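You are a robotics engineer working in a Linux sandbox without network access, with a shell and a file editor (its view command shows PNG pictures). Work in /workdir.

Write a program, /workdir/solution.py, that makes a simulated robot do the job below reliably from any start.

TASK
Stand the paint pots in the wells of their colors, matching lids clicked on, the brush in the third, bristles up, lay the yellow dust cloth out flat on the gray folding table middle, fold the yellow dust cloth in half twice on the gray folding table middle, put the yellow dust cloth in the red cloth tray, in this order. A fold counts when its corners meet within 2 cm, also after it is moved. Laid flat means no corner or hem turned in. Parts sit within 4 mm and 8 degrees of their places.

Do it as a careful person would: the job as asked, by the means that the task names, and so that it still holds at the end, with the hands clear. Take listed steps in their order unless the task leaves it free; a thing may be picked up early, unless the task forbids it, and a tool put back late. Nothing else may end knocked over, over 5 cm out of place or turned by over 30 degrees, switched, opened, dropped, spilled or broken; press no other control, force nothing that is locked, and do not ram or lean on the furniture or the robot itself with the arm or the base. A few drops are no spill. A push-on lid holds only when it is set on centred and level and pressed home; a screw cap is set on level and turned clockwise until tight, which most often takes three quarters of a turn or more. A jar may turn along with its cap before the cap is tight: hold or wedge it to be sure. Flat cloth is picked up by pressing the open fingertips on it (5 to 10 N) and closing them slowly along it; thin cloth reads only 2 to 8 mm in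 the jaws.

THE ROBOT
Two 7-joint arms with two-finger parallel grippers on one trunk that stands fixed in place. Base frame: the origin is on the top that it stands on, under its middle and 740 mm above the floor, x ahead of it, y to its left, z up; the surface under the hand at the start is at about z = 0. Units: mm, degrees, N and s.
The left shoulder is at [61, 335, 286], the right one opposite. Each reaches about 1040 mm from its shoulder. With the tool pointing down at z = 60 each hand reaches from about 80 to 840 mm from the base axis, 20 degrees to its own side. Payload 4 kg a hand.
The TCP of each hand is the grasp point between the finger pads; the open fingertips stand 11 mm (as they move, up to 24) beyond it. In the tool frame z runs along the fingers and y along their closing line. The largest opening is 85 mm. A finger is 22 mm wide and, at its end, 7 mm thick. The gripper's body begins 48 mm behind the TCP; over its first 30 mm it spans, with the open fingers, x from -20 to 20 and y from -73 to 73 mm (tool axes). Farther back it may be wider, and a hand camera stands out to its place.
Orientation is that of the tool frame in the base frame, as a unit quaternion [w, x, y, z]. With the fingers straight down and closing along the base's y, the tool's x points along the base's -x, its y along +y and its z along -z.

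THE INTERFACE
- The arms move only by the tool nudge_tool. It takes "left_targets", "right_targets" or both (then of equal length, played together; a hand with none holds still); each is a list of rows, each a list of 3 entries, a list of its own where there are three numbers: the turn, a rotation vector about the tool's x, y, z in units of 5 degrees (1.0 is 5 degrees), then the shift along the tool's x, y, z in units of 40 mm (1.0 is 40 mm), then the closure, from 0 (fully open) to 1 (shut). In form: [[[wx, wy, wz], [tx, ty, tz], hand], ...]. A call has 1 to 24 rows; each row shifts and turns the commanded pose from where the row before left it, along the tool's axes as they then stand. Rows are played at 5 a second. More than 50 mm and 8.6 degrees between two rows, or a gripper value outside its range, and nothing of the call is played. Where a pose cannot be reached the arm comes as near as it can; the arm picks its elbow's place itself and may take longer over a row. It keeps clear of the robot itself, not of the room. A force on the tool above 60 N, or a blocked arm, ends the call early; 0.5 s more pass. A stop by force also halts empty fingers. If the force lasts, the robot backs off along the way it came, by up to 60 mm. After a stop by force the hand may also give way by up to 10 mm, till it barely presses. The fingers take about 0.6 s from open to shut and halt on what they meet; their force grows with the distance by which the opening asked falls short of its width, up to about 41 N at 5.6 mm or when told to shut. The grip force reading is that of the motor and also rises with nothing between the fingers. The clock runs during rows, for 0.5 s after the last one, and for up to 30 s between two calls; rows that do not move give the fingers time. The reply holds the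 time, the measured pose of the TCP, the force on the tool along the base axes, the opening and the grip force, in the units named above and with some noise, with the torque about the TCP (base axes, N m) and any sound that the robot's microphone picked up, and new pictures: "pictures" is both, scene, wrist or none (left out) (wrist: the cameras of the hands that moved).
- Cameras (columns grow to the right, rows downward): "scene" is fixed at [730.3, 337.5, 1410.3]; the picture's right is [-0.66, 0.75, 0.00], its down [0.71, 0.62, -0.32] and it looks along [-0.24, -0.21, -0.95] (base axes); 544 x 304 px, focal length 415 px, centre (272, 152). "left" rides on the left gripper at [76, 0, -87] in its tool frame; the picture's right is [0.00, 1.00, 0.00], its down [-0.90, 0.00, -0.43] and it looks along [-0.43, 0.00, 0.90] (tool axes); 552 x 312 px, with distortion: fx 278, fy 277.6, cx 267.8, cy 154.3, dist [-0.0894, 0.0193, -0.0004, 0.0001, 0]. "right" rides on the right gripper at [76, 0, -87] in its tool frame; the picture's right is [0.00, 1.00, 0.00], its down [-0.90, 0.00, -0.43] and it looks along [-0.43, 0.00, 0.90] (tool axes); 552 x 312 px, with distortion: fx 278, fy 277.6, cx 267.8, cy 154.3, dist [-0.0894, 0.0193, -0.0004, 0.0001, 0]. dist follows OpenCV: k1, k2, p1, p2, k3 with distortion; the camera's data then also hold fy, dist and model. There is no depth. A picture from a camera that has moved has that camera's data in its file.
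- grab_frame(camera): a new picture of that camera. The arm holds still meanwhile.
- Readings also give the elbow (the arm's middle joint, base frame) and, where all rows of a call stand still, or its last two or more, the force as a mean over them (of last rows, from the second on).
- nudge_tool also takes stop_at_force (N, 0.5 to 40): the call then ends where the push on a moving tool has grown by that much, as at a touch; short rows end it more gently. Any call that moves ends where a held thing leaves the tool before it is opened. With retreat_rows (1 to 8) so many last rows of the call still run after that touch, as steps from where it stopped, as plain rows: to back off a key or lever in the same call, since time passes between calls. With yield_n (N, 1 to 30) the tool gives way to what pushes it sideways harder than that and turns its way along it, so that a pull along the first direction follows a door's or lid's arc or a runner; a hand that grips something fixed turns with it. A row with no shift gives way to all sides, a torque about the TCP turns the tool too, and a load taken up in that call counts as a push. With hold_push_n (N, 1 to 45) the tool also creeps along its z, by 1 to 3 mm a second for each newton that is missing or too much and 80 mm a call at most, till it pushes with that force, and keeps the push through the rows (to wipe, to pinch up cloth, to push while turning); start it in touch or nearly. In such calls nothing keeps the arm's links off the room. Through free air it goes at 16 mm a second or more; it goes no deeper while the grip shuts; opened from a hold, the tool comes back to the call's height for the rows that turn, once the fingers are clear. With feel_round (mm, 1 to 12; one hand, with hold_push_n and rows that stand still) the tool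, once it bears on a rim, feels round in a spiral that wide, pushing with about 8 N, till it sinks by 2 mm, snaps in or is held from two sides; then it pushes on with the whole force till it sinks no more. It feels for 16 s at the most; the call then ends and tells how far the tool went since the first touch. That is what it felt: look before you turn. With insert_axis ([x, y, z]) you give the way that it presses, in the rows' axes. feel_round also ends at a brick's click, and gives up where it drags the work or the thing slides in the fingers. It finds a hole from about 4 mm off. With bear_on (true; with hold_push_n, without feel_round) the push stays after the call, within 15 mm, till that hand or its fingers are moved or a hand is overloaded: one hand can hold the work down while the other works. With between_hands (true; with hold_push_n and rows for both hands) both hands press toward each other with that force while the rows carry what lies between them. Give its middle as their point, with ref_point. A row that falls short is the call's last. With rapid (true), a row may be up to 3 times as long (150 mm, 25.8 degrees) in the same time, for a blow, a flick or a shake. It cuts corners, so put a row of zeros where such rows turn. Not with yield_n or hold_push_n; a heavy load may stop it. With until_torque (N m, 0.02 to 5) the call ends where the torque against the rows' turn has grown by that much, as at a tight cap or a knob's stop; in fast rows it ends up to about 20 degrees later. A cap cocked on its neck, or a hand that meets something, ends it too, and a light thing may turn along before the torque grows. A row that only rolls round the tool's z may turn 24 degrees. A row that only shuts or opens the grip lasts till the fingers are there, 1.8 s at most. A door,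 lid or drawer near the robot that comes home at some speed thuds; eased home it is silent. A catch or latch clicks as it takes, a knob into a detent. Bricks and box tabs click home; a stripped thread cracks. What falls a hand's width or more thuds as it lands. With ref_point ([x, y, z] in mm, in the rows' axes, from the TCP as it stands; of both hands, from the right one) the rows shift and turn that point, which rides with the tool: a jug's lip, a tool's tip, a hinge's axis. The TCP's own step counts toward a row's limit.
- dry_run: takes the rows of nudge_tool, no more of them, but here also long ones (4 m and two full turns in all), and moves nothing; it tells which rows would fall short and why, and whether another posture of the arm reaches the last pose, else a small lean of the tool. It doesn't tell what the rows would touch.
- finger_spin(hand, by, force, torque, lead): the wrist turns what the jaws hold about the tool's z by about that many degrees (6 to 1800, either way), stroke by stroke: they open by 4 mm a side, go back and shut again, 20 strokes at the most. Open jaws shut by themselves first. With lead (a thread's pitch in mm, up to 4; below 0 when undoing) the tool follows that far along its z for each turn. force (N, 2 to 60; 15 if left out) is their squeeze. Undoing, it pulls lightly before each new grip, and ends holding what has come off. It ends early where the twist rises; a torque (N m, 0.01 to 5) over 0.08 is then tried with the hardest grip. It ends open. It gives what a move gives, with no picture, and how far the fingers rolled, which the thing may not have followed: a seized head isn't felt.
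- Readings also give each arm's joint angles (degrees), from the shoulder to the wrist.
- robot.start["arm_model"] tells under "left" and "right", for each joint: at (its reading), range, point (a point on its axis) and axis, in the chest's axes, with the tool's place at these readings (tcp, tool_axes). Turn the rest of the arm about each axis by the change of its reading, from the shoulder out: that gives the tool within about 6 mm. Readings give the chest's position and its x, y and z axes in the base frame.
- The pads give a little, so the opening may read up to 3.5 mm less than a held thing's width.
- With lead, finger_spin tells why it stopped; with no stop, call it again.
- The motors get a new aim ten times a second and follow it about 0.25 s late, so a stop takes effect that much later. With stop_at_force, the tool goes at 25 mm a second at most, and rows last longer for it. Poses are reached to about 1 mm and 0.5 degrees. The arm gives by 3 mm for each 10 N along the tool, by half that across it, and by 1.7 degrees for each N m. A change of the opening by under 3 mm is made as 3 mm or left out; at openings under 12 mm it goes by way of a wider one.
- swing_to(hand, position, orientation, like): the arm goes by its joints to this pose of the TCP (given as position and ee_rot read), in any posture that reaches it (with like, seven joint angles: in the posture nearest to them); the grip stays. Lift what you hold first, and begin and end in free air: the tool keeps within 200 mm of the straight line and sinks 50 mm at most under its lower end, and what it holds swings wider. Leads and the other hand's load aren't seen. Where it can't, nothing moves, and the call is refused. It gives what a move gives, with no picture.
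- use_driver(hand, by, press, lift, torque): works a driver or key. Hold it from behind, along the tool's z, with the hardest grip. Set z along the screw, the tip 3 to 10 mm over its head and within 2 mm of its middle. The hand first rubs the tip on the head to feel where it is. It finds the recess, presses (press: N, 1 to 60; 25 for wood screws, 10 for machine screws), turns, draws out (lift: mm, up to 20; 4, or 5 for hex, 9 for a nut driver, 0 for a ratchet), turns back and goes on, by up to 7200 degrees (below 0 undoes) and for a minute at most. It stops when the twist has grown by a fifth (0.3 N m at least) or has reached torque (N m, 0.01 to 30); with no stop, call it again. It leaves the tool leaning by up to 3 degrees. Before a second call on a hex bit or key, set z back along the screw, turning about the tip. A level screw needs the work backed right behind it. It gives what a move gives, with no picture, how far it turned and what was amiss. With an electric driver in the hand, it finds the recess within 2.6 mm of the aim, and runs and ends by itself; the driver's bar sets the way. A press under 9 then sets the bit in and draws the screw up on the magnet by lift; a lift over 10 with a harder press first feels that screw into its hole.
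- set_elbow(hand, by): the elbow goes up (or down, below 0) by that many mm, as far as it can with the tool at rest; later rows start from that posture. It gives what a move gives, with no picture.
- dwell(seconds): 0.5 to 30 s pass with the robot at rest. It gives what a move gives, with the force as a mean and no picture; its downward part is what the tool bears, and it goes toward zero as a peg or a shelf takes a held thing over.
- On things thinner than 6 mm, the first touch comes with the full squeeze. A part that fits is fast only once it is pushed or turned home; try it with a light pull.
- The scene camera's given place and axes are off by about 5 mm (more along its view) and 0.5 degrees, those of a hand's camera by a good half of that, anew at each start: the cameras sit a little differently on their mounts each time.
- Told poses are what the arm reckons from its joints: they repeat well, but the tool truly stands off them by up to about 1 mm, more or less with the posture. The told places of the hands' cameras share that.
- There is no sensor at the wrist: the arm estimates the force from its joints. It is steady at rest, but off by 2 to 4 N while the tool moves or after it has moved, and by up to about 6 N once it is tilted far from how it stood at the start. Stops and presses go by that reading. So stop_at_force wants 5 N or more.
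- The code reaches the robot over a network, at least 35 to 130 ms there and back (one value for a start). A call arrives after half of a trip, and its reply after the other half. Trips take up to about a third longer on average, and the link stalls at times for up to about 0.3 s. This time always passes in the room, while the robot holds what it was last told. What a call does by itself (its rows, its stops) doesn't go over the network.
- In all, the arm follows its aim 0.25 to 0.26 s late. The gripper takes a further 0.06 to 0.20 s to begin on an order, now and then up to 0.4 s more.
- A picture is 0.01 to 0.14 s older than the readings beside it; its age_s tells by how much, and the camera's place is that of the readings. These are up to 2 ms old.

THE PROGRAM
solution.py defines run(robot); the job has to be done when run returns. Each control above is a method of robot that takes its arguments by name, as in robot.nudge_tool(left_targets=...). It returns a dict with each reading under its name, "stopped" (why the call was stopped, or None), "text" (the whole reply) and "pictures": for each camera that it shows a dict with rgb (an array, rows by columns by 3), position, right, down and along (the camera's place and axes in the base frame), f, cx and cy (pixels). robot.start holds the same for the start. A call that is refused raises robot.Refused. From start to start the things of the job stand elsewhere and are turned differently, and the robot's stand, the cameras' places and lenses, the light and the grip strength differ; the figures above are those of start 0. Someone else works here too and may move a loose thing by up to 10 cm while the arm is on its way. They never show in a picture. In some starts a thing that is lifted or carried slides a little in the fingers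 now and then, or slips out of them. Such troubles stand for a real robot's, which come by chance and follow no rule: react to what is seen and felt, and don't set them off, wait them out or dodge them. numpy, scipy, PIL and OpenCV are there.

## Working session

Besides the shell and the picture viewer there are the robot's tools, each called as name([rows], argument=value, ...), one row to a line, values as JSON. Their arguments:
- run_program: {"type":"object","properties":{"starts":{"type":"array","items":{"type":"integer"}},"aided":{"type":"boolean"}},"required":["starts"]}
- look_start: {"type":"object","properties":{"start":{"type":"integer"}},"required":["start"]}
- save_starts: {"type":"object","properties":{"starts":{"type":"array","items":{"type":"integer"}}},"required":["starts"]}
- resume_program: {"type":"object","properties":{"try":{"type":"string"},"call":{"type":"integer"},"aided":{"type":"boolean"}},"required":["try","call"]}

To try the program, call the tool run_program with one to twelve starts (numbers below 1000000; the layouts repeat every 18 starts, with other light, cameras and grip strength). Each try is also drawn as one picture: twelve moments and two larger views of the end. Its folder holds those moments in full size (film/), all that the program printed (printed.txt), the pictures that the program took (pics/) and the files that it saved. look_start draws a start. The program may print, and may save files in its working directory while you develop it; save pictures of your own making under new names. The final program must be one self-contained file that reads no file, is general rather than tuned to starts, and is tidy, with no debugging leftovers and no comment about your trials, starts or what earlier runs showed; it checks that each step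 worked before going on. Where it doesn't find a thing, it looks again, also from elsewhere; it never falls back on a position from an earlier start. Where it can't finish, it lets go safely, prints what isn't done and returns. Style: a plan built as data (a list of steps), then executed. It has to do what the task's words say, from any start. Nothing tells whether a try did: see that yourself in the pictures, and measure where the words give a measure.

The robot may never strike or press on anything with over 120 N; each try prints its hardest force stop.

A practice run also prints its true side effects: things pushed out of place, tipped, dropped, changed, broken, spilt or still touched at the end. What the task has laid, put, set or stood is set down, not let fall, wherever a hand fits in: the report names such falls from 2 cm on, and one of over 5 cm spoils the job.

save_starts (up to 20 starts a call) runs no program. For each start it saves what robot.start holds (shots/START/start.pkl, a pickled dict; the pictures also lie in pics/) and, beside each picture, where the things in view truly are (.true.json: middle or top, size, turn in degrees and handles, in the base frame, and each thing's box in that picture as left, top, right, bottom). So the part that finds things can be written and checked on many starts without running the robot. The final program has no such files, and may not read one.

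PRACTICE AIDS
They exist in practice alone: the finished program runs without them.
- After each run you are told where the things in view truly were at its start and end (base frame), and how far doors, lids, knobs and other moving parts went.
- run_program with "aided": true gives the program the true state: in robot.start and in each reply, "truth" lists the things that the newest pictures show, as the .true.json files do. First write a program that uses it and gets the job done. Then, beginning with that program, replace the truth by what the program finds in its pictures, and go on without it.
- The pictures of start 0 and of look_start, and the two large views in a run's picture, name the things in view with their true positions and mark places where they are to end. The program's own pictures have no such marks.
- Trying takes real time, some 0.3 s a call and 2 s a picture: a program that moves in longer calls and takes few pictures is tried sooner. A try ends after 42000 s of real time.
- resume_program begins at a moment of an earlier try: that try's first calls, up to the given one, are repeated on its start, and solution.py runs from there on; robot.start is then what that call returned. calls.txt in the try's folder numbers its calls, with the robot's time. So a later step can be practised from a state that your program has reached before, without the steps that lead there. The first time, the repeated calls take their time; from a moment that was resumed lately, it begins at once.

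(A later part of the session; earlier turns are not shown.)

```bash
cd /workdir; cat src/a_core.py src/b_plan.py
```

```text
import contextlib
import dataclasses
import functools
import itertools
import math
import re

import cv2
import numpy as np
from scipy import ndimage, optimize
from scipy.spatial.transform import Rotation

FULL_OPEN = 85.0
CAMERA_TILT = 25.5
CAMERA_PLACE = np.array([76.0, 0.0, -87.0])
WRIST_TO_TCP = 309.5
GIVE = 0.3                      # mm that the arm gives along the tool for each newton


class Trouble(Exception):
    """A step cannot go on as planned."""


# ---------------------------------------------------------------- geometry
# A hand's pose is seven numbers: x, y, z of the TCP, the heading of the tool's x (the camera's side),
# the lean of the fingers toward the base's x and y, in degrees, and the opening.

def unit(v):
    v = np.asarray(v, float)
    return v / max(np.linalg.norm(v), 1e-9)


def apart(a, b):
    return float(np.linalg.norm(np.asarray(a)[:2] - np.asarray(b)[:2]))


def heading(degrees):
    return np.array([math.cos(math.radians(degrees)), math.sin(math.radians(degrees))])


def bearing(v):
    return math.degrees(math.atan2(v[1], v[0]))


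def wrap(degrees, period=360.0):
    return (degrees + period / 2) % period - period / 2


def across(v):
    return np.array([-v[1], v[0]])


def spun(v, degrees):
    """Vectors in the plane, turned anticlockwise."""
    c, s = heading(degrees)
    return np.asarray(v, float) @ np.array([[c, s], [-s, c]])


def pose(xy, z, yaw, lean=(0.0, 0.0), opening=FULL_OPEN):
    return np.array([xy[0], xy[1], z, yaw, lean[0], lean[1], opening], float)


def axes_of(p):
    """The tool's axes, as columns, for one pose or an array of poses."""
    flat = np.radians(np.reshape(p, (-1, 7))[:, 3:6])
    zero = np.zeros(len(flat))
    c, s = np.cos(flat[:, 0]), np.sin(flat[:, 0])
    upright = np.stack([c, s, zero, s, -c, zero, zero, zero, zero - 1], 1).reshape(-1, 3, 3)
    lean = Rotation.from_rotvec(np.c_[flat[:, 2], -flat[:, 1], zero]).as_matrix()
    return (lean @ upright).reshape(np.shape(p)[:-1] + (3, 3))


def pose_of(position, axes, near_yaw, opening):
    z = axes[:, 2]
    lean = unit(z[:2]) * math.degrees(math.acos(np.clip(-z[2], -1, 1)))
    upright = Rotation.from_rotvec([-lean[1], lean[0], 0.0], degrees=True).as_matrix() @ axes
    return pose(position, position[2], near_yaw + wrap(bearing(upright[:, 0]) - near_yaw), lean, opening)


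def moved(p, dxy=(0.0, 0.0), dz=0.0, opening=None):
    p = p + np.array([dxy[0], dxy[1], dz, 0, 0, 0, 0.0])
    if opening is not None:
        p[6] = opening
    return p


def tip_reach(opening):
    """How far the fingertips stand beyond the TCP at this opening."""
    return 24.0 - 0.935 * (56.94 - np.sqrt(57.15 ** 2 - (opening / 2 - 4.9) ** 2))


def tip_pose(xy, z, yaw, lean=(0.0, 0.0), opening=0.0):
    """The pose that puts the middle between the fingertips at this place."""
    return by_tips(pose(xy, z, yaw, lean, opening))


def by_tips(poses):
    """Poses given by the place of the fingertips, as poses of the TCP."""
    poses = np.array(poses)
    poses[..., :3] -= axes_of(poses)[..., 2] * tip_reach(poses[..., 6, None])
    return poses


def tip_of(p):
    return p[:3] + axes_of(p)[:, 2] * tip_reach(p[6])


def view_pose(xy, height, yaw, tilt=CAMERA_TILT, opening=FULL_OPEN):
    """The pose whose camera looks at this place from this height: straight down at the full tilt."""
    p = pose(np.asarray(xy)[:2] + heading(yaw) * height * math.tan(math.radians(CAMERA_TILT - tilt)),
             height, yaw, heading(yaw) * tilt, opening)
    p[:3] -= axes_of(p) @ CAMERA_PLACE
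    return p


def rows_between(a, b, step=45.0, angle=8.0):
    d = b - a
    tilt, lean = math.hypot(d[4], d[5]), max(math.hypot(a[4], a[5]), math.hypot(b[4], b[5]))
    return max(np.linalg.norm(d[:3]) / step, math.hypot(abs(d[3]) + tilt * lean / 120, tilt) / angle)


# ---------------------------------------------------------------- the arms

class Kinematics:
    """An arm's joints, worked for many postures at once."""

    def __init__(self, model, chest, chest_axes, sign):
        frame = np.array(chest_axes, float).T
        self.sign = sign
        self.rest = np.radians(model["at"])
        self.limits = np.array(model["range"], float)
        self.points = np.array(model["point"]) @ frame.T + chest
        self.axes = np.array([unit(a) for a in model["axis"]]) @ frame.T
        self.skews = np.array([np.cross(np.eye(3), a) for a in self.axes])
        self.tcp = frame @ model["tcp"] + chest
        self.tool = Rotation.from_matrix(frame @ np.array(model["tool_axes"]).T).as_matrix()
        self.foot, self.shoulder = self.points[0], self.points[1]
        self.upper = np.linalg.norm(self.points[3] - self.points[1])
        self.fore = np.linalg.norm(self.points[5] - self.points[3])

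    def forward(self, q):
        """For each posture: the TCP, the tool's axes, and each joint's point and axis."""
        rot, shift = np.tile(np.eye(3), (len(q), 1, 1)), np.zeros((len(q), 3))
        points, axes = np.empty((len(q), 7, 3)), np.empty((len(q), 7, 3))
        for i, skew in enumerate(self.skews):
            points[:, i], axes[:, i] = rot @ self.points[i] + shift, rot @ self.axes[i]
            angle = (q[:, i] - self.rest[i])[:, None, None]
            rot = rot @ (np.eye(3) + np.sin(angle) * skew + (1 - np.cos(angle)) * (skew @ skew))
            shift = points[:, i] - rot @ self.points[i]
        return rot @ self.tcp + shift, rot @ self.tool, points, axes

    def follow(self, q, poses, rounds=3):
        """The postures that the least joint motion reaches, their joints' points, and the misses in mm."""
        goal, q = axes_of(poses), q.copy()
        for left in range(rounds, -1, -1):
            tcp, tool, points, axes = self.forward(q)
            twist = np.cross(tool, goal, axis=1).sum(2) / 2
            miss = np.c_[poses[:, :3] - tcp, 200 * twist]
            size = np.linalg.norm(miss, axis=1)
            if not left or size.max() < 1:
                return q, points, size
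            jac = np.concatenate([np.cross(axes, tcp[:, None] - points), 200 * axes], 2)
            miss *= np.minimum(1, 120 / np.maximum(size, 1e-6))[:, None]
            q += (jac @ np.linalg.solve(jac.transpose(0, 2, 1) @ jac + 60 * np.eye(6), miss[..., None]))[..., 0]

    def upright(self, poses):
        """The postures with the elbow up that reach these poses."""
        z = axes_of(poses)[:, :, 2]
        arm = poses[:, :3] - WRIST_TO_TCP * z - self.shoulder
        span = np.clip(np.linalg.norm(arm, axis=1), abs(self.upper - self.fore) + 1, self.upper + self.fore - 1)
        azimuth = np.arctan2(arm[:, 1], arm[:, 0])
        lift = np.arctan2(np.hypot(arm[:, 0], arm[:, 1]), arm[:, 2]) - np.arccos(
            (self.upper ** 2 + span ** 2 - self.fore ** 2) / (2 * self.upper * span))
        bend = np.arccos((span ** 2 - self.upper ** 2 - self.fore ** 2) / (2 * self.upper * self.fore))
        pitch = np.arctan2(z[:, 0] * np.cos(azimuth) + z[:, 1] * np.sin(azimuth), z[:, 2]) % (2 * np.pi)
        roll = -self.sign * (np.radians(poses[:, 3]) - azimuth)
        q = np.c_[-self.sign * azimuth, lift, 0 * lift, bend, 0 * lift, pitch - lift - bend, roll]
        return self.follow(q, poses, 12)[0]


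class Hand:
    """One arm: its model, its newest readings and the pose that it was last told."""

    def __init__(self, side, start):
        self.side = side
        self.sign = 1 if side == "left" else -1
        self.model = Kinematics(start["arm_model"][side], np.array(start["chest position"]), start["chest axes"],
                                self.sign)
        self.read(start)
        self.aim = moved(self.pose, opening=FULL_OPEN)

    def read(self, reply):
        def get(name):
            return np.array(reply[f"{self.side}_{name}"], float)

        w, x, y, z = get("ee_rot")
        self.joints = np.radians(get("joint angles"))
        self.force = get("wrist_force")
        self.opening = float(get("gripper_width"))
        rolled = self.joints.copy()
        rolled[[4, 6]] = 0
        axes = self.model.forward(rolled[None])[3][0]
        yaw = wrap(bearing(axes[5]) - 90) - self.sign * math.degrees(
            self.joints[6] + self.joints[4] * math.cos(self.joints[5]))
        self.pose = pose_of(get("position"), Rotation.from_quat([x, y, z, w]).as_matrix(), yaw, self.opening)

    def outward(self, xy):
        """The heading from the shoulder to this place: the middle of the wrist's range there."""
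        return bearing(np.asarray(xy)[:2] - self.model.shoulder[:2])

    def yaws(self, xy, yaw, period=180.0):
        """The headings, whole periods from this one, that lie in the wrist's range at this place."""
        middle = self.outward(xy)
        first = middle + wrap(yaw - middle, period)
        count = int(180 / period) + 1
        return [first + k * period for k in range(-count, count + 1) if abs(first + k * period - middle) < 165]


class Path:
    """Rows for one hand or both, gathered before they are played."""

    def __init__(self, *hands):
        self.hands = hands
        self.rows = {hand: [hand.aim] for hand in hands}

    def ends(self):
        return [self.rows[hand][-1] for hand in self.hands]

    def to(self, *goals, speed=220.0, rows=1):
        """Straight on to one pose for each hand, at most at this speed in mm/s."""
        count = max([rows] + [math.ceil(rows_between(a, b, speed / 5) - 1e-6) for a, b in zip(self.ends(), goals)])
        for hand, start, goal in zip(self.hands, self.ends(), goals):
            self.rows[hand] += [start + (goal - start) * i / count for i in range(1, count + 1)]
        return self

    def through(self, keys, speed=220.0):
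        """On through a list of poses for each hand, without halting at them."""
        keys = np.array([np.vstack([start, way]) for start, way in zip(self.ends(), keys)])
        legs = [max(rows_between(a, b, speed / 5) for a, b in zip(keys[:, i], keys[:, i + 1])) + 1e-6
                for i in range(keys.shape[1] - 1)]
        marks = np.r_[0, np.cumsum(legs)]
        times = np.linspace(0, marks[-1], math.ceil(marks[-1]) + 1)[1:]
        for hand, way in zip(self.hands, keys):
            self.rows[hand] += list(np.array([np.interp(times, marks, column) for column in way.T]).T)
        return self

    def up(self, dz, **how):
        return self.to(*[moved(p, dz=dz) for p in self.ends()], **how)

    def grip(self, opening, rows=1):
        return self.to(*[moved(p, opening=opening) for p in self.ends()], rows=rows)

    def wait(self, rows):
        return self.to(*self.ends(), rows=rows)


# ---------------------------------------------------------------- rehearsing a motion

FORBIDDEN = 100.0               # the cost from which a way is not gone
SAFE_HEIGHT = 130.0             # fingertips this high pass over all that stands on the table

# Balls that cover the hand, in the tool's axes: x, y when shut, y gained for each mm of opening, z, radius.
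FINGER_BALLS = np.array([(x, s * y, s * 0.5, z, r) for s in (-1, 1) for x, y, z, r in (
    (-6, 3, -5, 5), (6, 3, -5, 5), (-5, 5, -18, 7), (5, 5, -18, 7), (0, 9, -32, 11), (0, 16, -48, 15))])
PALM_BALLS = np.array([(0, -41, -0.14, -68, 22), (0, 41, 0.14, -68, 22), (0, 0, 0, -75, 28), (0, 0, 0, -115, 44),
                       (0, 0, 0, -160, 46), (0, 0, 0, -210, 46), (0, 0, 0, -260, 48), (0, 0, 0, -310, 54),
                       (78, 0, 0, -97, 33), (45, 0, 0, -120, 30)])
HAND_BALLS = np.vstack([FINGER_BALLS, PALM_BALLS])
COLUMN_HEIGHTS = np.arange(30.0, 300, 50)
BALL_RADII = np.r_[HAND_BALLS[:, 4], [48.0] * 4, [54.0] * 6, [52.0] * len(COLUMN_HEIGHTS)]
OUTER = slice(0, len(HAND_BALLS))
COARSE = np.r_[4, 10, len(FINGER_BALLS):len(BALL_RADII)]
COARSE_RADII = BALL_RADII[COARSE] + np.r_[18, 18, [0] * (len(COARSE) - 2)]
# The robot's own middle: its foot, the plate on it, the mast and the head.
TRUNK_BALLS = np.array([(0, 0, 15, 54), (45, 0, 98, 36), (0, 0, 98, 40), (-50, 0, 98, 40), (-100, 0, 98, 45)]
                       + [(-0.27 * z, 0, 100 + z, 32) for z in range(40, 800, 45)] + [(-220, 0, 950, 130)], float)


def hand_balls(poses):
    opening = poses[..., 6, None]
    z = HAND_BALLS[:, 3] + (np.arange(len(HAND_BALLS)) < len(FINGER_BALLS)) * tip_reach(opening)
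    local = np.stack([HAND_BALLS[:, 0] + 0 * z, HAND_BALLS[:, 1] + HAND_BALLS[:, 2] * opening, z], -1)
    return poses[..., None, :3] + local @ np.swapaxes(axes_of(poses), -1, -2)


def arm_balls(model, poses, points):
    shoulder, elbow, wrist = (points[..., i, None, :] for i in (1, 3, 5))
    column = np.c_[np.tile(model.foot[:2], (len(COLUMN_HEIGHTS), 1)), COLUMN_HEIGHTS]
    return np.concatenate([hand_balls(poses),
                           wrist + (elbow - wrist) * np.linspace(0.2, 0.8, 4)[:, None],
                           elbow + (shoulder - elbow) * np.linspace(0, 0.85, 6)[:, None],
                           np.broadcast_to(column, poses.shape[:-1] + column.shape)], -2)


def gap_between(a, a_radii, b, b_radii):
    """The least gap between two sets of balls, over all leading axes."""
    square = (a ** 2).sum(-1)[..., :, None] + (b ** 2).sum(-1)[..., None, :] - 2 * a @ np.swapaxes(b, -1, -2)
    return (np.sqrt(np.maximum(square, 0)) - a_radii[:, None] - b_radii).min((-1, -2))


def block(a, b, radius, height):
    """Something that stands on the table: a line in the plane, a radius round it, and its height."""
    return np.array([a[0], a[1], b[0], b[1], radius, height], float)


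def table_top(left_edge):
    return block((-1e4, left_edge - 1e5), (1e4, left_edge - 1e5), 1e5, 0)


def plan_gap(xy, blocks):
    """How far each point lies from each block's outline, seen from above."""
    start, line = blocks[:, :2], blocks[:, 2:4] - blocks[:, :2]
    offset = np.asarray(xy)[..., None, :2] - start
    along = np.clip((offset * line).sum(-1) / np.maximum((line ** 2).sum(-1), 1e-9), 0, 1)
    return np.linalg.norm(offset - along[..., None] * line, axis=-1) - blocks[:, 4]


def block_gap(balls, radii, blocks):
    if not len(blocks):
        return np.full(balls.shape[:-2], 1e3)
    blocks = np.array(blocks)
    side, above = plan_gap(balls, blocks), balls[..., 2, None] - blocks[:, 5]
    gap = np.hypot(np.maximum(side, 0), np.maximum(above, 0)) + np.minimum(np.maximum(side, above), 0)
    return (gap - radii[:, None]).min((-1, -2))


def squeeze(margin, hard, easy):
    """A cost that is nothing with an easy margin, 1 at the hard limit and forbidding beyond it."""
    short = np.maximum(easy - margin, 0) / (easy - hard)
    return np.where(margin < hard, FORBIDDEN * short, short ** 2)


LEANS = np.array([[(x, y) for y in range(-40, 41, 8)] for x in range(-32, 33, 8)], float)


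def lean_strains(hand, tips, leans):
    """How hard it comes to the arm to have its fingertips at each place with each of that place's leans."""
    angle = np.radians(np.linalg.norm(leans, axis=-1, keepdims=True))
    back = np.concatenate([-np.radians(leans) * np.sinc(angle / np.pi), np.cos(angle)], -1)
    arm = tips[:, None, None] + back * (WRIST_TO_TCP + 24) - hand.model.shoulder
    span, aside = np.linalg.norm(arm, axis=-1), np.linalg.norm(arm[..., :2], axis=-1)
    trunk = gap_between(tips[:, None, None, None] + back[..., None, :] * np.array([[110.0], [220.0], [330.0]]),
                        np.full(3, 52.0), TRUNK_BALLS[:9, :3], TRUNK_BALLS[:9, 3])
    return sum((np.maximum(short, 0) / scale) ** 2 for short, scale in (
        (280 - span, 14), (span - 695, 14), (190 - aside, 40), (35 - trunk, 12), (angle[..., 0] - 0.72, 0.03)))


def easy_leans(tips, wishes):
    """For each hand and place of its fingertips, a lean near the wished one that keeps the arm at ease.

    Hands that are near each other splay apart, and lean alike along the line between them."""
    first, last = (tips[hand][:, :2] for hand in (list(tips)[0], list(tips)[-1]))
    span = np.linalg.norm(last - first, axis=1)[:, None, None, None]
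    line = np.where(span > 1, (last - first)[:, None, None] / np.maximum(span, 1), [1.0, 0.0])
    grid = LEANS[..., :1] * line + LEANS[..., 1:] * line[..., ::-1] * [-1, 1]
    costs, splays = {}, {}
    for hand, side in zip(tips, (1, -1)):
        splays[hand] = line * side * np.clip((160 - span) / 6, 0, 12) * (span > 1)
        costs[hand] = lean_strains(hand, tips[hand], grid + splays[hand]) \
            + ((grid - wishes[:, None, None]) ** 2).sum(-1) / 15 ** 2
    shared = sum(cost.min(2, keepdims=True) for cost in costs.values())
    leans = {}
    for hand, cost in costs.items():
        cost = np.where(span[..., 0] < 200, cost - cost.min(2, keepdims=True) + shared, cost)
        weight = np.exp(-4 * (cost - cost.min((1, 2), keepdims=True)))[..., None]
        leans[hand] = (weight * grid).sum((1, 2)) / weight.sum((1, 2)) + splays[hand][:, 0, 0]
    return leans


class Rehearsal:
    """Ways that one hand might go, each a list of key poses, tried on the arm's model."""

    def __init__(self, hand, ways, blocks, from_here=False, steps=3, leaving=False):
        self.ways = np.array(ways)
        model = hand.model
        share = np.arange(1, steps + 1)[:, None] / steps
        legs = self.ways[:, :-1, None] + np.diff(self.ways, axis=1)[:, :, None] * share
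        poses = np.concatenate([self.ways[:, :1], legs.reshape(len(ways), -1, 7)], 1)
        q = np.tile(hand.joints, (len(ways), 1)) if from_here else model.upright(poses[:, 0])
        joints, points, misses = [], [], []
        poses = poses[:, int(leaving):]
        for i in range(poses.shape[1]):
            q, at, miss = model.follow(q, poses[:, i], 6)
            joints.append(q), points.append(at), misses.append(miss)
        self.joints = np.degrees(np.stack(joints, 1))
        balls = arm_balls(model, poses, np.stack(points, 1))
        self.balls = balls[:, :, COARSE]
        room = np.minimum(self.joints - model.limits[:, 0], model.limits[:, 1] - self.joints).min(1)
        own = len(BALL_RADII) - len(COLUMN_HEIGHTS) - 1
        self.parts = {
            "reach": squeeze(-np.max(misses, 0), -6.0, -2.0),
            "joints": squeeze(room, np.array([8, 8, 8, 2.5, 8, 3, 7]), np.array([40, 30, 60, 14, 50, 15, 35])).sum(1),
            "trunk": squeeze(gap_between(self.balls, COARSE_RADII, TRUNK_BALLS[:, :3], TRUNK_BALLS[:, 3]).min(1), 8, 35),
            "column": squeeze(gap_between(balls[:, :, OUTER], BALL_RADII[OUTER], balls[:, :, own:],
                                          BALL_RADII[own:]).min(1), 15, 45),
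            "things": 3 * squeeze(block_gap(balls[:, :, OUTER], BALL_RADII[OUTER], blocks[1:]).min(1), 1.5, 14),
            "table": squeeze(block_gap(balls[:, :, len(FINGER_BALLS):own], BALL_RADII[len(FINGER_BALLS):own],
                                       blocks[:1]).min(1), 6, 20)}
        self.cost = sum(self.parts.values())

    def clear_of(self, balls):
        return squeeze(gap_between(self.balls, COARSE_RADII, balls, COARSE_RADII).min(1), 10, 45)


class Body:
    """The robot's controls."""

    def __init__(self, robot):
        self.robot = robot
        self.left, self.right = self.hands = [Hand(side, robot.start) for side in ("left", "right")]
        self.reply = robot.start
        self.heard, self.row_reached = "", 0
        self.table = table_top(1e4)
        self.things = lambda: []

    def blocks(self):
        """The table's top and then all that stands on it."""
        return [self.table] + self.things()

    def other(self, hand):
        return self.right if hand is self.left else self.left

    def take(self, reply):
        self.reply = reply
        self.heard += reply["text"]
        for hand in self.hands:
            hand.read(reply)
        return reply["stopped"]

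    @staticmethod
    def row(a, b):
        axes = axes_of(a)
        spin = Rotation.from_matrix(axes.T @ axes_of(b)).as_rotvec(degrees=True) / 5
        return [spin.tolist(), (axes.T @ (b[:3] - a[:3]) / 40).tolist(), float(np.clip(1 - b[6] / FULL_OPEN, 0, 1))]

    def play(self, path, **options):
        """Plays a path; tells why it stopped early, or None."""
        count = len(path.rows[path.hands[0]]) - 1
        for first in range(0, count, 24):
            rows = {hand: path.rows[hand][first:first + 25] for hand in path.hands}
            targets = {hand.side + "_targets": [self.row(a, b) for a, b in zip(poses, poses[1:])]
                       for hand, poses in rows.items()}
            stopped = self.take(self.robot.nudge_tool(**targets, **options))
            for hand, poses in rows.items():
                hand.aim = poses[-1]
                if stopped or "hold_push_n" in options or rows_between(hand.aim, hand.pose, 1.6, 1.0) > 1:
                    down = axes_of(hand.pose)[:, 2]
                    load = -float(hand.force @ down)
                    hand.aim = moved(hand.pose, opening=hand.aim[6])
                    hand.aim[:3] += down * GIVE * (load if load > 4 and not stopped else 0)
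            if stopped:
                row = re.search(r"row (\d+)", stopped)
                self.row_reached = min(count, first + (int(row.group(1)) if row else 24))
                return stopped
        return None

    def play_out(self, path):
        """Plays a path to its end, also where the cloth leaves a hand on the way; tells whether it did leave."""
        stopped, left = self.play(path), False
        while stopped:
            if "left the tool" not in stopped:
                raise Trouble(f"the way is barred: {stopped}")
            rest = [path.rows[hand][self.row_reached:] for hand in path.hands]
            path, left = Path(*path.hands).through(rest, 130), True
            stopped = self.play(path)
        return left

    def rate(self, ways, from_here=False, blocks=None):
        """The cost of each way. Where both hands have ways, those of the same number are gone together."""
        blocks = self.blocks() if blocks is None else blocks
        trials = [Rehearsal(hand, some, blocks, from_here) for hand, some in ways.items()]
        return sum(trial.cost for trial in trials) + (2 * trials[0].clear_of(trials[1].balls) if trials[1:] else 0)

    def polish(self, ways, stiffness, rounds=5, count=36):
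        """Searches at random for leans that make these ways easier; the fingertips keep their places.

        For each key, the stiffness is the cost of ten degrees; the first key keeps its lean. Gives the cost and the ways."""
        random = np.random.default_rng(0)
        tips = {hand: np.array([np.r_[tip_of(p), p[3:]] for p in way]) for hand, way in ways.items()}
        places = np.linspace(0, 4, len(stiffness))[:, None]
        blend = np.maximum(0, 1 - abs(places - np.arange(1, 5)))
        blend[1:, 0] = np.maximum(blend[1:, 0], places[1:, 0] < 1)
        best, spread = np.zeros((len(ways), 4, 2)), 9.0
        for _ in range(rounds):
            shape = (count,) + best.shape
            draws = best + spread * (random.normal(size=shape) * 0.6 + random.normal(size=(count, 1, 4, 2)) * 0.7) \
                * (random.random((count, 1, 4, 1)) < 0.7)
            draws[0] = best
            offsets = np.zeros((count, len(ways), len(stiffness), 7))
            offsets[..., 4:6] = blend @ draws
            tried = {hand: by_tips(keys + offsets[:, i]) for i, (hand, keys) in enumerate(tips.items())}
            costs = self.rate(tried) + ((offsets / 10) ** 2).sum((1, 3)) @ stiffness
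            i = np.argmin(costs)
            best, spread = draws[i], spread * (0.9 if costs[i] > FORBIDDEN else 0.6)
        return float(costs[i]), {hand: keys[i] for hand, keys in tried.items()}

    def swing(self, hand, goal):
        """Goes by the joints to this pose, with the elbow up; tells what hindered it, or None."""
        x, y, z, w = Rotation.from_matrix(axes_of(goal)).as_quat()
        like = np.degrees(hand.model.upright(goal[None])[0])
        try:
            stopped = self.take(self.robot.swing_to(hand=hand.side, position=goal[:3].tolist(),
                                                    orientation=[w, x, y, z], like=like.tolist()))
        except self.robot.Refused as refusal:
            return str(refusal)
        hand.aim = moved(hand.pose, opening=hand.aim[6])
        return stopped

    def right_elbow(self, hand):
        """Brings an elbow that has drifted sideways back up."""
        if abs(math.degrees(hand.joints[2])) > 22:
            with contextlib.suppress(self.robot.Refused):
                self.take(self.robot.set_elbow(hand=hand.side, by=150))

    def rest_pose(self, hand):
        return pose((350, 430), 260, 0, opening=hand.aim[6]) if hand is self.left else \
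            pose((290, -270), 260, 20, opening=hand.aim[6])

    def routes(self, hand, goal):
        """Ways of five keys from where the hand is to the goal: at once, early or late, over the top or by the side."""
        start, rest = hand.aim, self.rest_pose(hand)
        quarters = [start + (goal - start) * i / 4 for i in range(5)]
        bow = np.outer([0, 0.8, 1, 0.8, 0], np.eye(7)[2] * 90)
        out = np.outer([0, 0.8, 1, 0.8, 0], np.r_[heading(hand.outward(quarters[2])) * 110, np.zeros(5)])
        rest[3] = quarters[2][3]
        ways = np.array([quarters, quarters + bow, quarters + out, quarters + out + bow,
                         [start, quarters[2], goal, goal, goal], [start, start, start, quarters[2], goal],
                         [start, rest, rest, rest, goal], [start, rest, goal, goal, goal]])
        lengths = [sum(rows_between(a, b) for a, b in zip(way, way[1:])) for way in ways]
        return ways, np.array(lengths) / 25 + [0, 0.1, 0.1, 0.2, 0.3, 0.3, 0.3, 0.3]

    def best_route(self, goals):
        """The best routes of the left and the right hand to their goals, and their cost."""
        routes = [self.routes(hand, goals[hand]) for hand in self.hands]
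        trials = [Rehearsal(hand, ways, self.blocks(), True, leaving=True) for hand, (ways, _) in zip(self.hands, routes)]
        left, right = (trial.cost + (trial.joints[:, -1, 2] / 60) ** 2 + extra for trial, (_, extra) in zip(trials, routes))
        gaps = gap_between(trials[0].balls[:, None], COARSE_RADII, trials[1].balls[None], COARSE_RADII)
        total = left[:, None] + right + 2 * squeeze(gaps[:, :, 1:].min(2), 8, 45)
        i, j = np.unravel_index(np.argmin(total), total.shape)
        return (routes[0][0][i], routes[1][0][j]), float(total[i, j])

    def travel(self, goals):
        """Takes the hands through free air to these poses; a hand with no goal gives way if it must."""
        low = [hand for hand in goals if tip_of(hand.aim)[2] < SAFE_HEIGHT - 25 and apart(hand.aim, goals[hand]) > 40]
        if low:
            self.play(Path(*low).to(*[moved(hand.aim, dz=SAFE_HEIGHT - tip_of(hand.aim)[2]) for hand in low]))
        ways, cost = self.best_route({hand: goals.get(hand, hand.aim) for hand in self.hands})
        if len(goals) == 1 and cost > 2:
            aside = self.best_route({hand: goals.get(hand, self.rest_pose(hand)) for hand in self.hands})
            ways, cost = min((ways, cost), (aside[0], aside[1] + 0.5), key=lambda choice: choice[1])
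        if cost < FORBIDDEN:
            moving = {hand: way for hand, way in zip(self.hands, ways) if hand in goals or np.ptp(way, axis=0).any()}
            stopped = self.play(Path(*moving).through(moving.values()))
        else:
            stopped = self.swing_round(goals)
        if stopped:
            raise Trouble(f"the way is barred: {stopped}")
        for hand in goals:
            self.right_elbow(hand)

    def swing_round(self, goals):
        """Reaches the goals by the joints and by way of the rest poses, where no straight route serves."""
        for hand in sorted(self.hands, key=lambda hand: -hand.sign * hand.aim[1]):
            if rows_between(hand.aim, self.rest_pose(hand)) > 0.5:
                self.swing(hand, self.rest_pose(hand))
        ways, cost = self.best_route({hand: goals.get(hand, hand.aim) for hand in self.hands})
        if cost < FORBIDDEN:
            return self.play(Path(*self.hands).through(ways))
        for hand, goal in goals.items():
            stopped = self.swing(hand, moved(goal, dz=max(0.0, SAFE_HEIGHT + 30 - tip_of(goal)[2])))
            if stopped:
                return stopped
        return self.play(Path(*goals).to(*goals.values()))
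```

```bash
cd /workdir; cat src/c_sight.py src/f_sheet.py
```

```text
# ---------------------------------------------------------------- pictures
# A colour is three logarithms, taken against the table's own gray: brightness, red over green, blue over green.

PALETTE = {name: (np.array(mean), np.array(spread)) for name, (mean, spread) in {
    "table": ((-0.05, 0.0, 0.0), (0.4, 0.04, 0.04)),
    "white": ((0.2, 0.02, -0.02), (0.4, 0.06, 0.06)),
    "green": ((-0.35, -0.26, -0.22), (0.5, 0.09, 0.1)),
    "cream": ((0.25, 0.08, -0.15), (0.4, 0.05, 0.06)),
    "wood": ((-0.68, 0.31, -0.21), (0.35, 0.1, 0.09)),
    "handle": ((-0.15, 0.26, -0.48), (0.4, 0.09, 0.15)),
    "bristles": ((-0.85, 0.18, -0.18), (0.4, 0.07, 0.08)),
    "red": ((-0.6, 0.98, -0.25), (0.6, 0.28, 0.2)),
    "yellow": ((-0.4, 0.24, -1.3), (1.0, 0.12, 0.38))}.items()}


def likeness(colours, name):
    mean, spread = PALETTE[name]
    return np.exp(-0.25 * ((((colours - mean) / spread) ** 2).sum(-1)) ** 1.5 / 2)


def sample(image, pixels):
    """The picture's values at these columns and rows."""
    count = pixels.size // 2
    table = np.resize(np.float32(pixels), (count // 256 + 1, 256, 2))
    values = cv2.remap(image, table, None, cv2.INTER_LINEAR, borderMode=cv2.BORDER_CONSTANT)
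    return values.reshape((-1,) + image.shape[2:])[:count].reshape(pixels.shape[:-1] + image.shape[2:])


class View:
    """A picture of a hand's camera. The mount is how the camera is truly turned (degrees) and shifted."""

    def __init__(self, picture, opening, mount, gray):
        self.told_place = np.array(picture["position"], float)
        self.told_axes = Rotation.from_matrix(np.array([picture[axis] for axis in ("right", "down", "along")]).T).as_matrix()
        self.focal = np.array([picture["f"], picture.get("fy", picture["f"])])
        self.centre = np.array([picture["cx"], picture["cy"]])
        self.dist = np.array(picture.get("dist", np.zeros(5)), float)
        self.rgb = cv2.GaussianBlur(picture["rgb"].astype(np.float32), (0, 0), 0.7)
        self.mount(mount)
        self.balance(gray)
        self.clear = self.past_fingers(opening)

    def mount(self, mount):
        self.axes = self.told_axes @ Rotation.from_rotvec(mount[:3], degrees=True).as_matrix()
        self.place = self.told_place + self.told_axes @ mount[3:]

    def balance(self, gray):
        self.light = self.rgb / np.float32(gray)
        logs = np.log(self.light + 0.02)
        self.colours = np.dstack([logs[..., 1], logs[..., 0] - logs[..., 1], logs[..., 2] - logs[..., 1]])

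    def past_fingers(self, opening):
        """1 where neither the picture's border nor the camera's own hand is in the way."""
        clear = np.zeros(self.rgb.shape[:2], np.uint8)
        clear[2:-2, 2:-2] = 1
        tip, half = tip_reach(opening), opening / 2
        c, s = heading(CAMERA_TILT)
        boxes = (((14, half - 2.5, half + 11, tip + 3), (14, half - 2.5, half + 11, tip - 40)),
                 ((15, half + 4, half + 17, tip - 9), (17, half + 2, half + 22, tip - 42)),
                 ((19, half + 1, half + 23, tip - 42), (23, 0, half / 2 + 50, -70)))
        for side, box in itertools.product((-1, 1), boxes):
            points = np.array([(sign * x, side * y, z) for x, *ys, z in box for y in ys for sign in (-1, 1)])
            local = (points - CAMERA_PLACE) @ np.array([[0, 1, 0], [-c, 0, -s], [-s, 0, c]]).T
            cv2.fillConvexPoly(clear, cv2.convexHull(self.lens(local, 3.0).round().astype(np.int32)), 0)
        return clear.astype(np.float32)

    def lens(self, local, widest=1.7):
        k1, k2, p1, p2, k3 = self.dist
        flat = local[..., :2] / np.maximum(local[..., 2:], 1.0)
        x, y = flat[..., 0], flat[..., 1]
        r2 = np.minimum(x * x + y * y, widest)
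        gain = 1 + r2 * (k1 + r2 * (k2 + r2 * k3))
        bent = np.stack([x * gain + 2 * p1 * x * y + p2 * (r2 + 2 * x * x),
                         y * gain + 2 * p2 * x * y + p1 * (r2 + 2 * y * y)], -1)
        return np.clip(bent * self.focal + self.centre, -3000, 3000)

    def pixels(self, points):
        return self.lens((points - self.place) @ self.axes)

    def at(self, points):
        """The colours at these places, and whether they are in sight."""
        pixels = self.pixels(points)
        return sample(self.colours, pixels), sample(self.clear, pixels) > 0.99

    def plan(self, z, centre, reach, step):
        """The picture laid onto a level plane: the grid's places, their colours, and whether they are in sight."""
        line = np.arange(-reach, reach + step / 2, step)
        grid = np.stack(np.meshgrid(centre[0] + line, centre[1] + line, [z], indexing="ij"), -1)[:, :, 0]
        return grid[..., :2], *self.at(grid)

    def edges(self, points, inward, names, reach):
        """Looks for edges across an outline. Gives each point's pixel, the way across, and the edge strengths along it.

        An edge counts as far as the colour that is named lies on its inward side."""
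        pixels = self.pixels(points)
        normals = self.pixels(points + inward[:, 0]) - pixels
        tangents = self.pixels(points + inward[:, 1]) - pixels
        tangents /= np.maximum(np.linalg.norm(tangents, axis=1, keepdims=True), 1e-9)
        square = tangents[:, ::-1] * [-1, 1]
        normals = square * np.sign((square * normals).sum(1, keepdims=True))
        line = pixels[:, None] + normals[:, None] * np.arange(-reach - 1, reach + 3.1, 0.5)[:, None]
        light = sum(sample(self.light, line + tangents[:, None] * aside) for aside in (-1.5, 0, 1.5)) / 3
        step = light[:, 4:-4] - light[:, :-8]
        shade = step.mean(-1, keepdims=True)
        strength = np.sqrt(shade[..., 0] ** 2 + 4 * ((step - shade) ** 2).sum(-1))
        inside, clear = sample(self.colours, line[:, 7:-1]), sample(self.clear, line)
        for name in set(names) - {None}:
            named = np.array([other == name for other in names])
            strength[named] *= ndimage.maximum_filter1d(likeness(inside[named], name), 7, axis=1) ** 0.5
            if name == "white":
                strength[named] *= shade[named, :, 0] > 0
        return pixels, normals, strength * (clear[:, :-8] * clear[:, 8:] > 0.99)


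class Outline:
    """Points on a thing's edges, each with a step inward and a step along the edge, and the colour inside."""

    def __init__(self):
        self.points, self.steps, self.names = np.zeros((0, 3)), np.zeros((0, 2, 3)), []

    def add(self, points, inward, along, name):
        points = np.reshape(points, (-1, 3))
        steps = np.stack([np.broadcast_to(step, points.shape) for step in (inward, along)], 1)
        self.points, self.steps = np.vstack([self.points, points]), np.vstack([self.steps, steps])
        self.names += [name] * len(points)
        return self

    def arc(self, centre, radius, name, side, degrees=(0, 360), count=40):
        """The named colour lies outside (side is 1), inside (-1), above (2) or below (-2)."""
        angles = np.radians(degrees[0] + (np.arange(count) + 0.5) / count * (degrees[1] - degrees[0]))
        out = np.c_[np.cos(angles), np.sin(angles), 0 * angles]
        return self.add(centre + out * radius, out * side if abs(side) == 1 else (0, 0, side / 2),
                        np.cross((0, 0, 1), out), name)

    def line(self, a, b, inward, name, count):
        return self.add(np.linspace(a, b, count + 2)[1:-1], inward, unit(np.subtract(b, a)), name)

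    def placed(self, place):
        """The points and steps for a place: x, y, z, and a turn as a rotation vector in degrees."""
        turn = Rotation.from_rotvec(place[3:], degrees=True).as_matrix().T
        return self.points @ turn + place[:3], self.steps @ turn


def find_edges(view, outline, place, reach):
    """The nearest good edge for each point of the outline: its pixel, the way across it, and its weight."""
    pixels, normals, strength = view.edges(*outline.placed(place), outline.names, reach)
    offsets = np.linspace(-reach, reach, strength.shape[1])
    best = np.argmax(np.minimum(strength, 0.3 + strength / 8) * np.exp(-(offsets / reach) ** 2), 1)
    rows, inner = np.arange(len(best)), np.clip(best, 2, len(offsets) - 3)
    inner = np.clip(inner + np.argmax([strength[rows, inner + k] for k in (-1, 0, 1)], 0) - 1, 1, len(offsets) - 2)
    before, peak, after = (strength[rows, inner + k] for k in (-1, 0, 1))
    shift = np.clip((after - before) / np.maximum(2 * (2 * peak - before - after), 1e-6), -1, 1)
    weight = np.clip((peak - 0.04) / 0.1, 0, 1) * (peak >= np.maximum(before, after))
    return pixels + normals * (offsets[inner] + shift / 2)[:, None], normals, weight


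def fit_outline(view, outline, place, moves, reaches=(6, 3, 2)):
    """Moves an outline onto the picture's edges. Each row of moves is a likely change of its place.

    Gives the new place and the share of the points in sight that found an edge."""
    amounts = np.zeros(len(moves))
    for reach in reaches:
        found, normals, weight = find_edges(view, outline, place + amounts @ moves, reach)

        def misses(trial):
            return ((view.pixels(outline.placed(place + trial @ moves)[0]) - found) * normals).sum(1)

        for _ in range(3):
            miss = misses(amounts)
            slopes = np.array([(misses(amounts + step) - miss) / 0.01 for step in np.eye(len(moves)) * 0.01])
            pull = slopes * weight / (1 + (miss / (reach / 4)) ** 2)
            amounts = amounts - np.linalg.solve(pull @ slopes.T + np.eye(len(moves)), pull @ miss + amounts)
    best = place + amounts @ moves
    seen = view.at(outline.placed(best)[0])[1]
    return best, float((weight * (abs(misses(amounts)) < 1.0)).sum() / max(seen.sum(), len(seen) / 3))


def search_outline(view, outline, places, reach=1.5):
    """These places, with those first at which the outline meets the most edges."""
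    return sorted(places, key=lambda place: -np.minimum(
        view.edges(*outline.placed(place), outline.names, reach)[2].max(1), 0.25).sum())


# ---------------------------------------------------------------- seeing the cloth

CLOTH = np.array([330.0, 270.0])


def fit_line(points):
    """A point on the line through these points, its direction, and how far they stray from it."""
    dx, dy, x, y = cv2.fitLine(np.float32(points), cv2.DIST_HUBER, 0.7, 0.01, 0.01)[:, 0].astype(float)
    along = np.array([dx, dy]) * np.sign(np.array([dx, dy]) @ (points[-1] - points[0]))
    return np.array([x, y]), along, float(np.std((points - (x, y)) @ across(along)))


def crossing(first, second):
    normal = across(second[1])
    return first[0] + first[1] * ((second[0] - first[0]) @ normal) / (first[1] @ normal + 1e-9)


@dataclasses.dataclass(eq=False)
class Corner:
    """A point of the outline that may be one of the cloth's corners."""
    xy: np.ndarray
    inward: float
    index: int
    trust: float


class Sheet:
    """The cloth as one picture shows it from above: its outline runs anticlockwise, a point to each mm."""

    def __init__(self, view, near, reach=330, z=2.0):
        self.grid, colours, seen = view.plan(z, near, reach, 1.0)
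        self.shade = colours[..., 0]
        red, blue = colours[..., 1], colours[..., 2]
        yellow = (blue < -0.52) & (red < 0.6) & (red < -0.45 * blue) & seen
        sheen = (blue < -0.3) & (red < -0.45 * blue) & (red > 0) & (self.shade > 0) & seen
        found = blobs(opened(closed(yellow | sheen & closed(yellow, 12), 2), 2), 2500)
        if not found:
            raise Trouble("the cloth is not in sight")
        self.mask = ndimage.binary_fill_holes(found[0])
        border = max(cv2.findContours(self.mask.astype(np.uint8), cv2.RETR_EXTERNAL, cv2.CHAIN_APPROX_NONE)[0], key=len)[:, 0]
        self.whole = ndimage.minimum_filter(seen, 9, mode="constant")[border[:, 1], border[:, 0]].mean() > 0.985
        points = ndimage.gaussian_filter1d(self.grid[border[:, 1], border[:, 0]], 1.5, axis=0, mode="wrap")
        points = points[::int(np.sign(cv2.contourArea(np.float32(points), True)))]
        run = np.r_[0, np.cumsum(np.linalg.norm(np.diff(points, axis=0), axis=1))]
        self.outline = np.array([np.interp(np.arange(run[-1]), run, column) for column in points.T]).T
        self.area, self.centre = float(self.mask.sum()), self.grid[self.mask].mean(0)

    def stretch(self, first, last):
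        return self.outline.take(np.arange(first, last), 0, mode="wrap")

    def quad(self):
        """The four-sided figure that fits the outline; its first side is a long one."""
        box = rectangle(*box_round(self.outline))[::-1]
        box = np.roll(box, int(apart(box[0], box[1]) < apart(box[1], box[2])), 0)
        lines = []
        for a, b in zip(box, np.roll(box, -1, 0)):
            along, depth = ((self.outline - a) @ np.c_[unit(b - a), across(unit(b - a))]).T
            mine = (depth < 45) & (along > 14) & (along < apart(a, b) - 14)
            lines.append(fit_line(self.outline[mine][np.argsort(along[mine])]) if mine.sum() > 20 else (a, unit(b - a)))
        return np.array([crossing(lines[i - 1], lines[i]) for i in range(4)])

    def flaws(self, size):
        """How far the outline is from a rectangle of this size, in mm: in its sides' lengths, and at its worst point."""
        quad = self.quad()
        lengths = np.linalg.norm(np.roll(quad, -1, 0) - quad, axis=1)
        sides = np.array([block(a, b, 0, 0) for a, b in zip(quad, np.roll(quad, 1, 0))])
        cut = np.linalg.norm(self.outline[:, None] - quad, axis=2).min(0)
        return lengths - np.tile(size, 2), max(cut.max(), plan_gap(self.outline, sides).min(1).max())

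    def fits(self, size, share, slack, flaw):
        """Whether it covers this share of a rectangle, with its sides and its worst point no farther off than so many mm."""
        lengths, worst = self.flaws(size)
        return self.area > share * np.prod(size) and abs(lengths).max() < slack and worst < flaw

    @property
    def folded(self):
        """Whether it is small and square like a cloth that is folded."""
        return self.area < 0.6 * np.prod(CLOTH) and self.area > 0.88 * np.prod(box_round(self.outline)[2:])

    def roughness(self, region):
        """The steepest changes of shade within a region, in per cent for each mm."""
        slopes = np.hypot(*np.gradient(cv2.GaussianBlur(self.shade, (0, 0), 1.8)))
        return 100 * float(np.percentile(slopes[region], 97)) if region.any() else math.inf

    def inside(self, margin):
        return cv2.distanceTransform(self.mask.astype(np.uint8), cv2.DIST_L2, 3) > margin

    def corners(self):
        """The outline's points that look most like a corner lying flat: sharp, square, straight-sided and smooth."""
        before, after = (np.roll(self.outline, step, 0) - self.outline for step in (14, -14))
        angles = np.degrees(np.arctan2(after[:, 0] * before[:, 1] - after[:, 1] * before[:, 0], (after * before).sum(1))) % 360
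        inside, corners = self.inside(4), []
        for i in np.flatnonzero((angles == ndimage.minimum_filter1d(angles, 41, mode="wrap")) & (angles < 135)):
            first, second = fit_line(self.stretch(i - 30, i - 4)), fit_line(self.stretch(i + 5, i + 31))
            angle = 180 - wrap(bearing(second[1]) - bearing(first[1]))
            blunt = min(apart(crossing(first, second), self.outline[i]), 8.0)
            inward = bearing(second[1] - first[1])
            rough = self.roughness(inside & (np.linalg.norm(self.grid - self.outline[i], axis=2) < 42))
            doubt = ((angle - 90) / 22) ** 2 + (max(0.0, blunt - 2) / 2.5) ** 2 + ((first[2] + second[2]) / 1.2) ** 2 \
                + min(3.0, (rough / 2.5) ** 2)
            corners.append(Corner(self.outline[i] - heading(inward) * min(blunt, 2.5), inward, i, math.exp(-doubt / 2)))
        return sorted(corners, key=lambda corner: -corner.trust)
```

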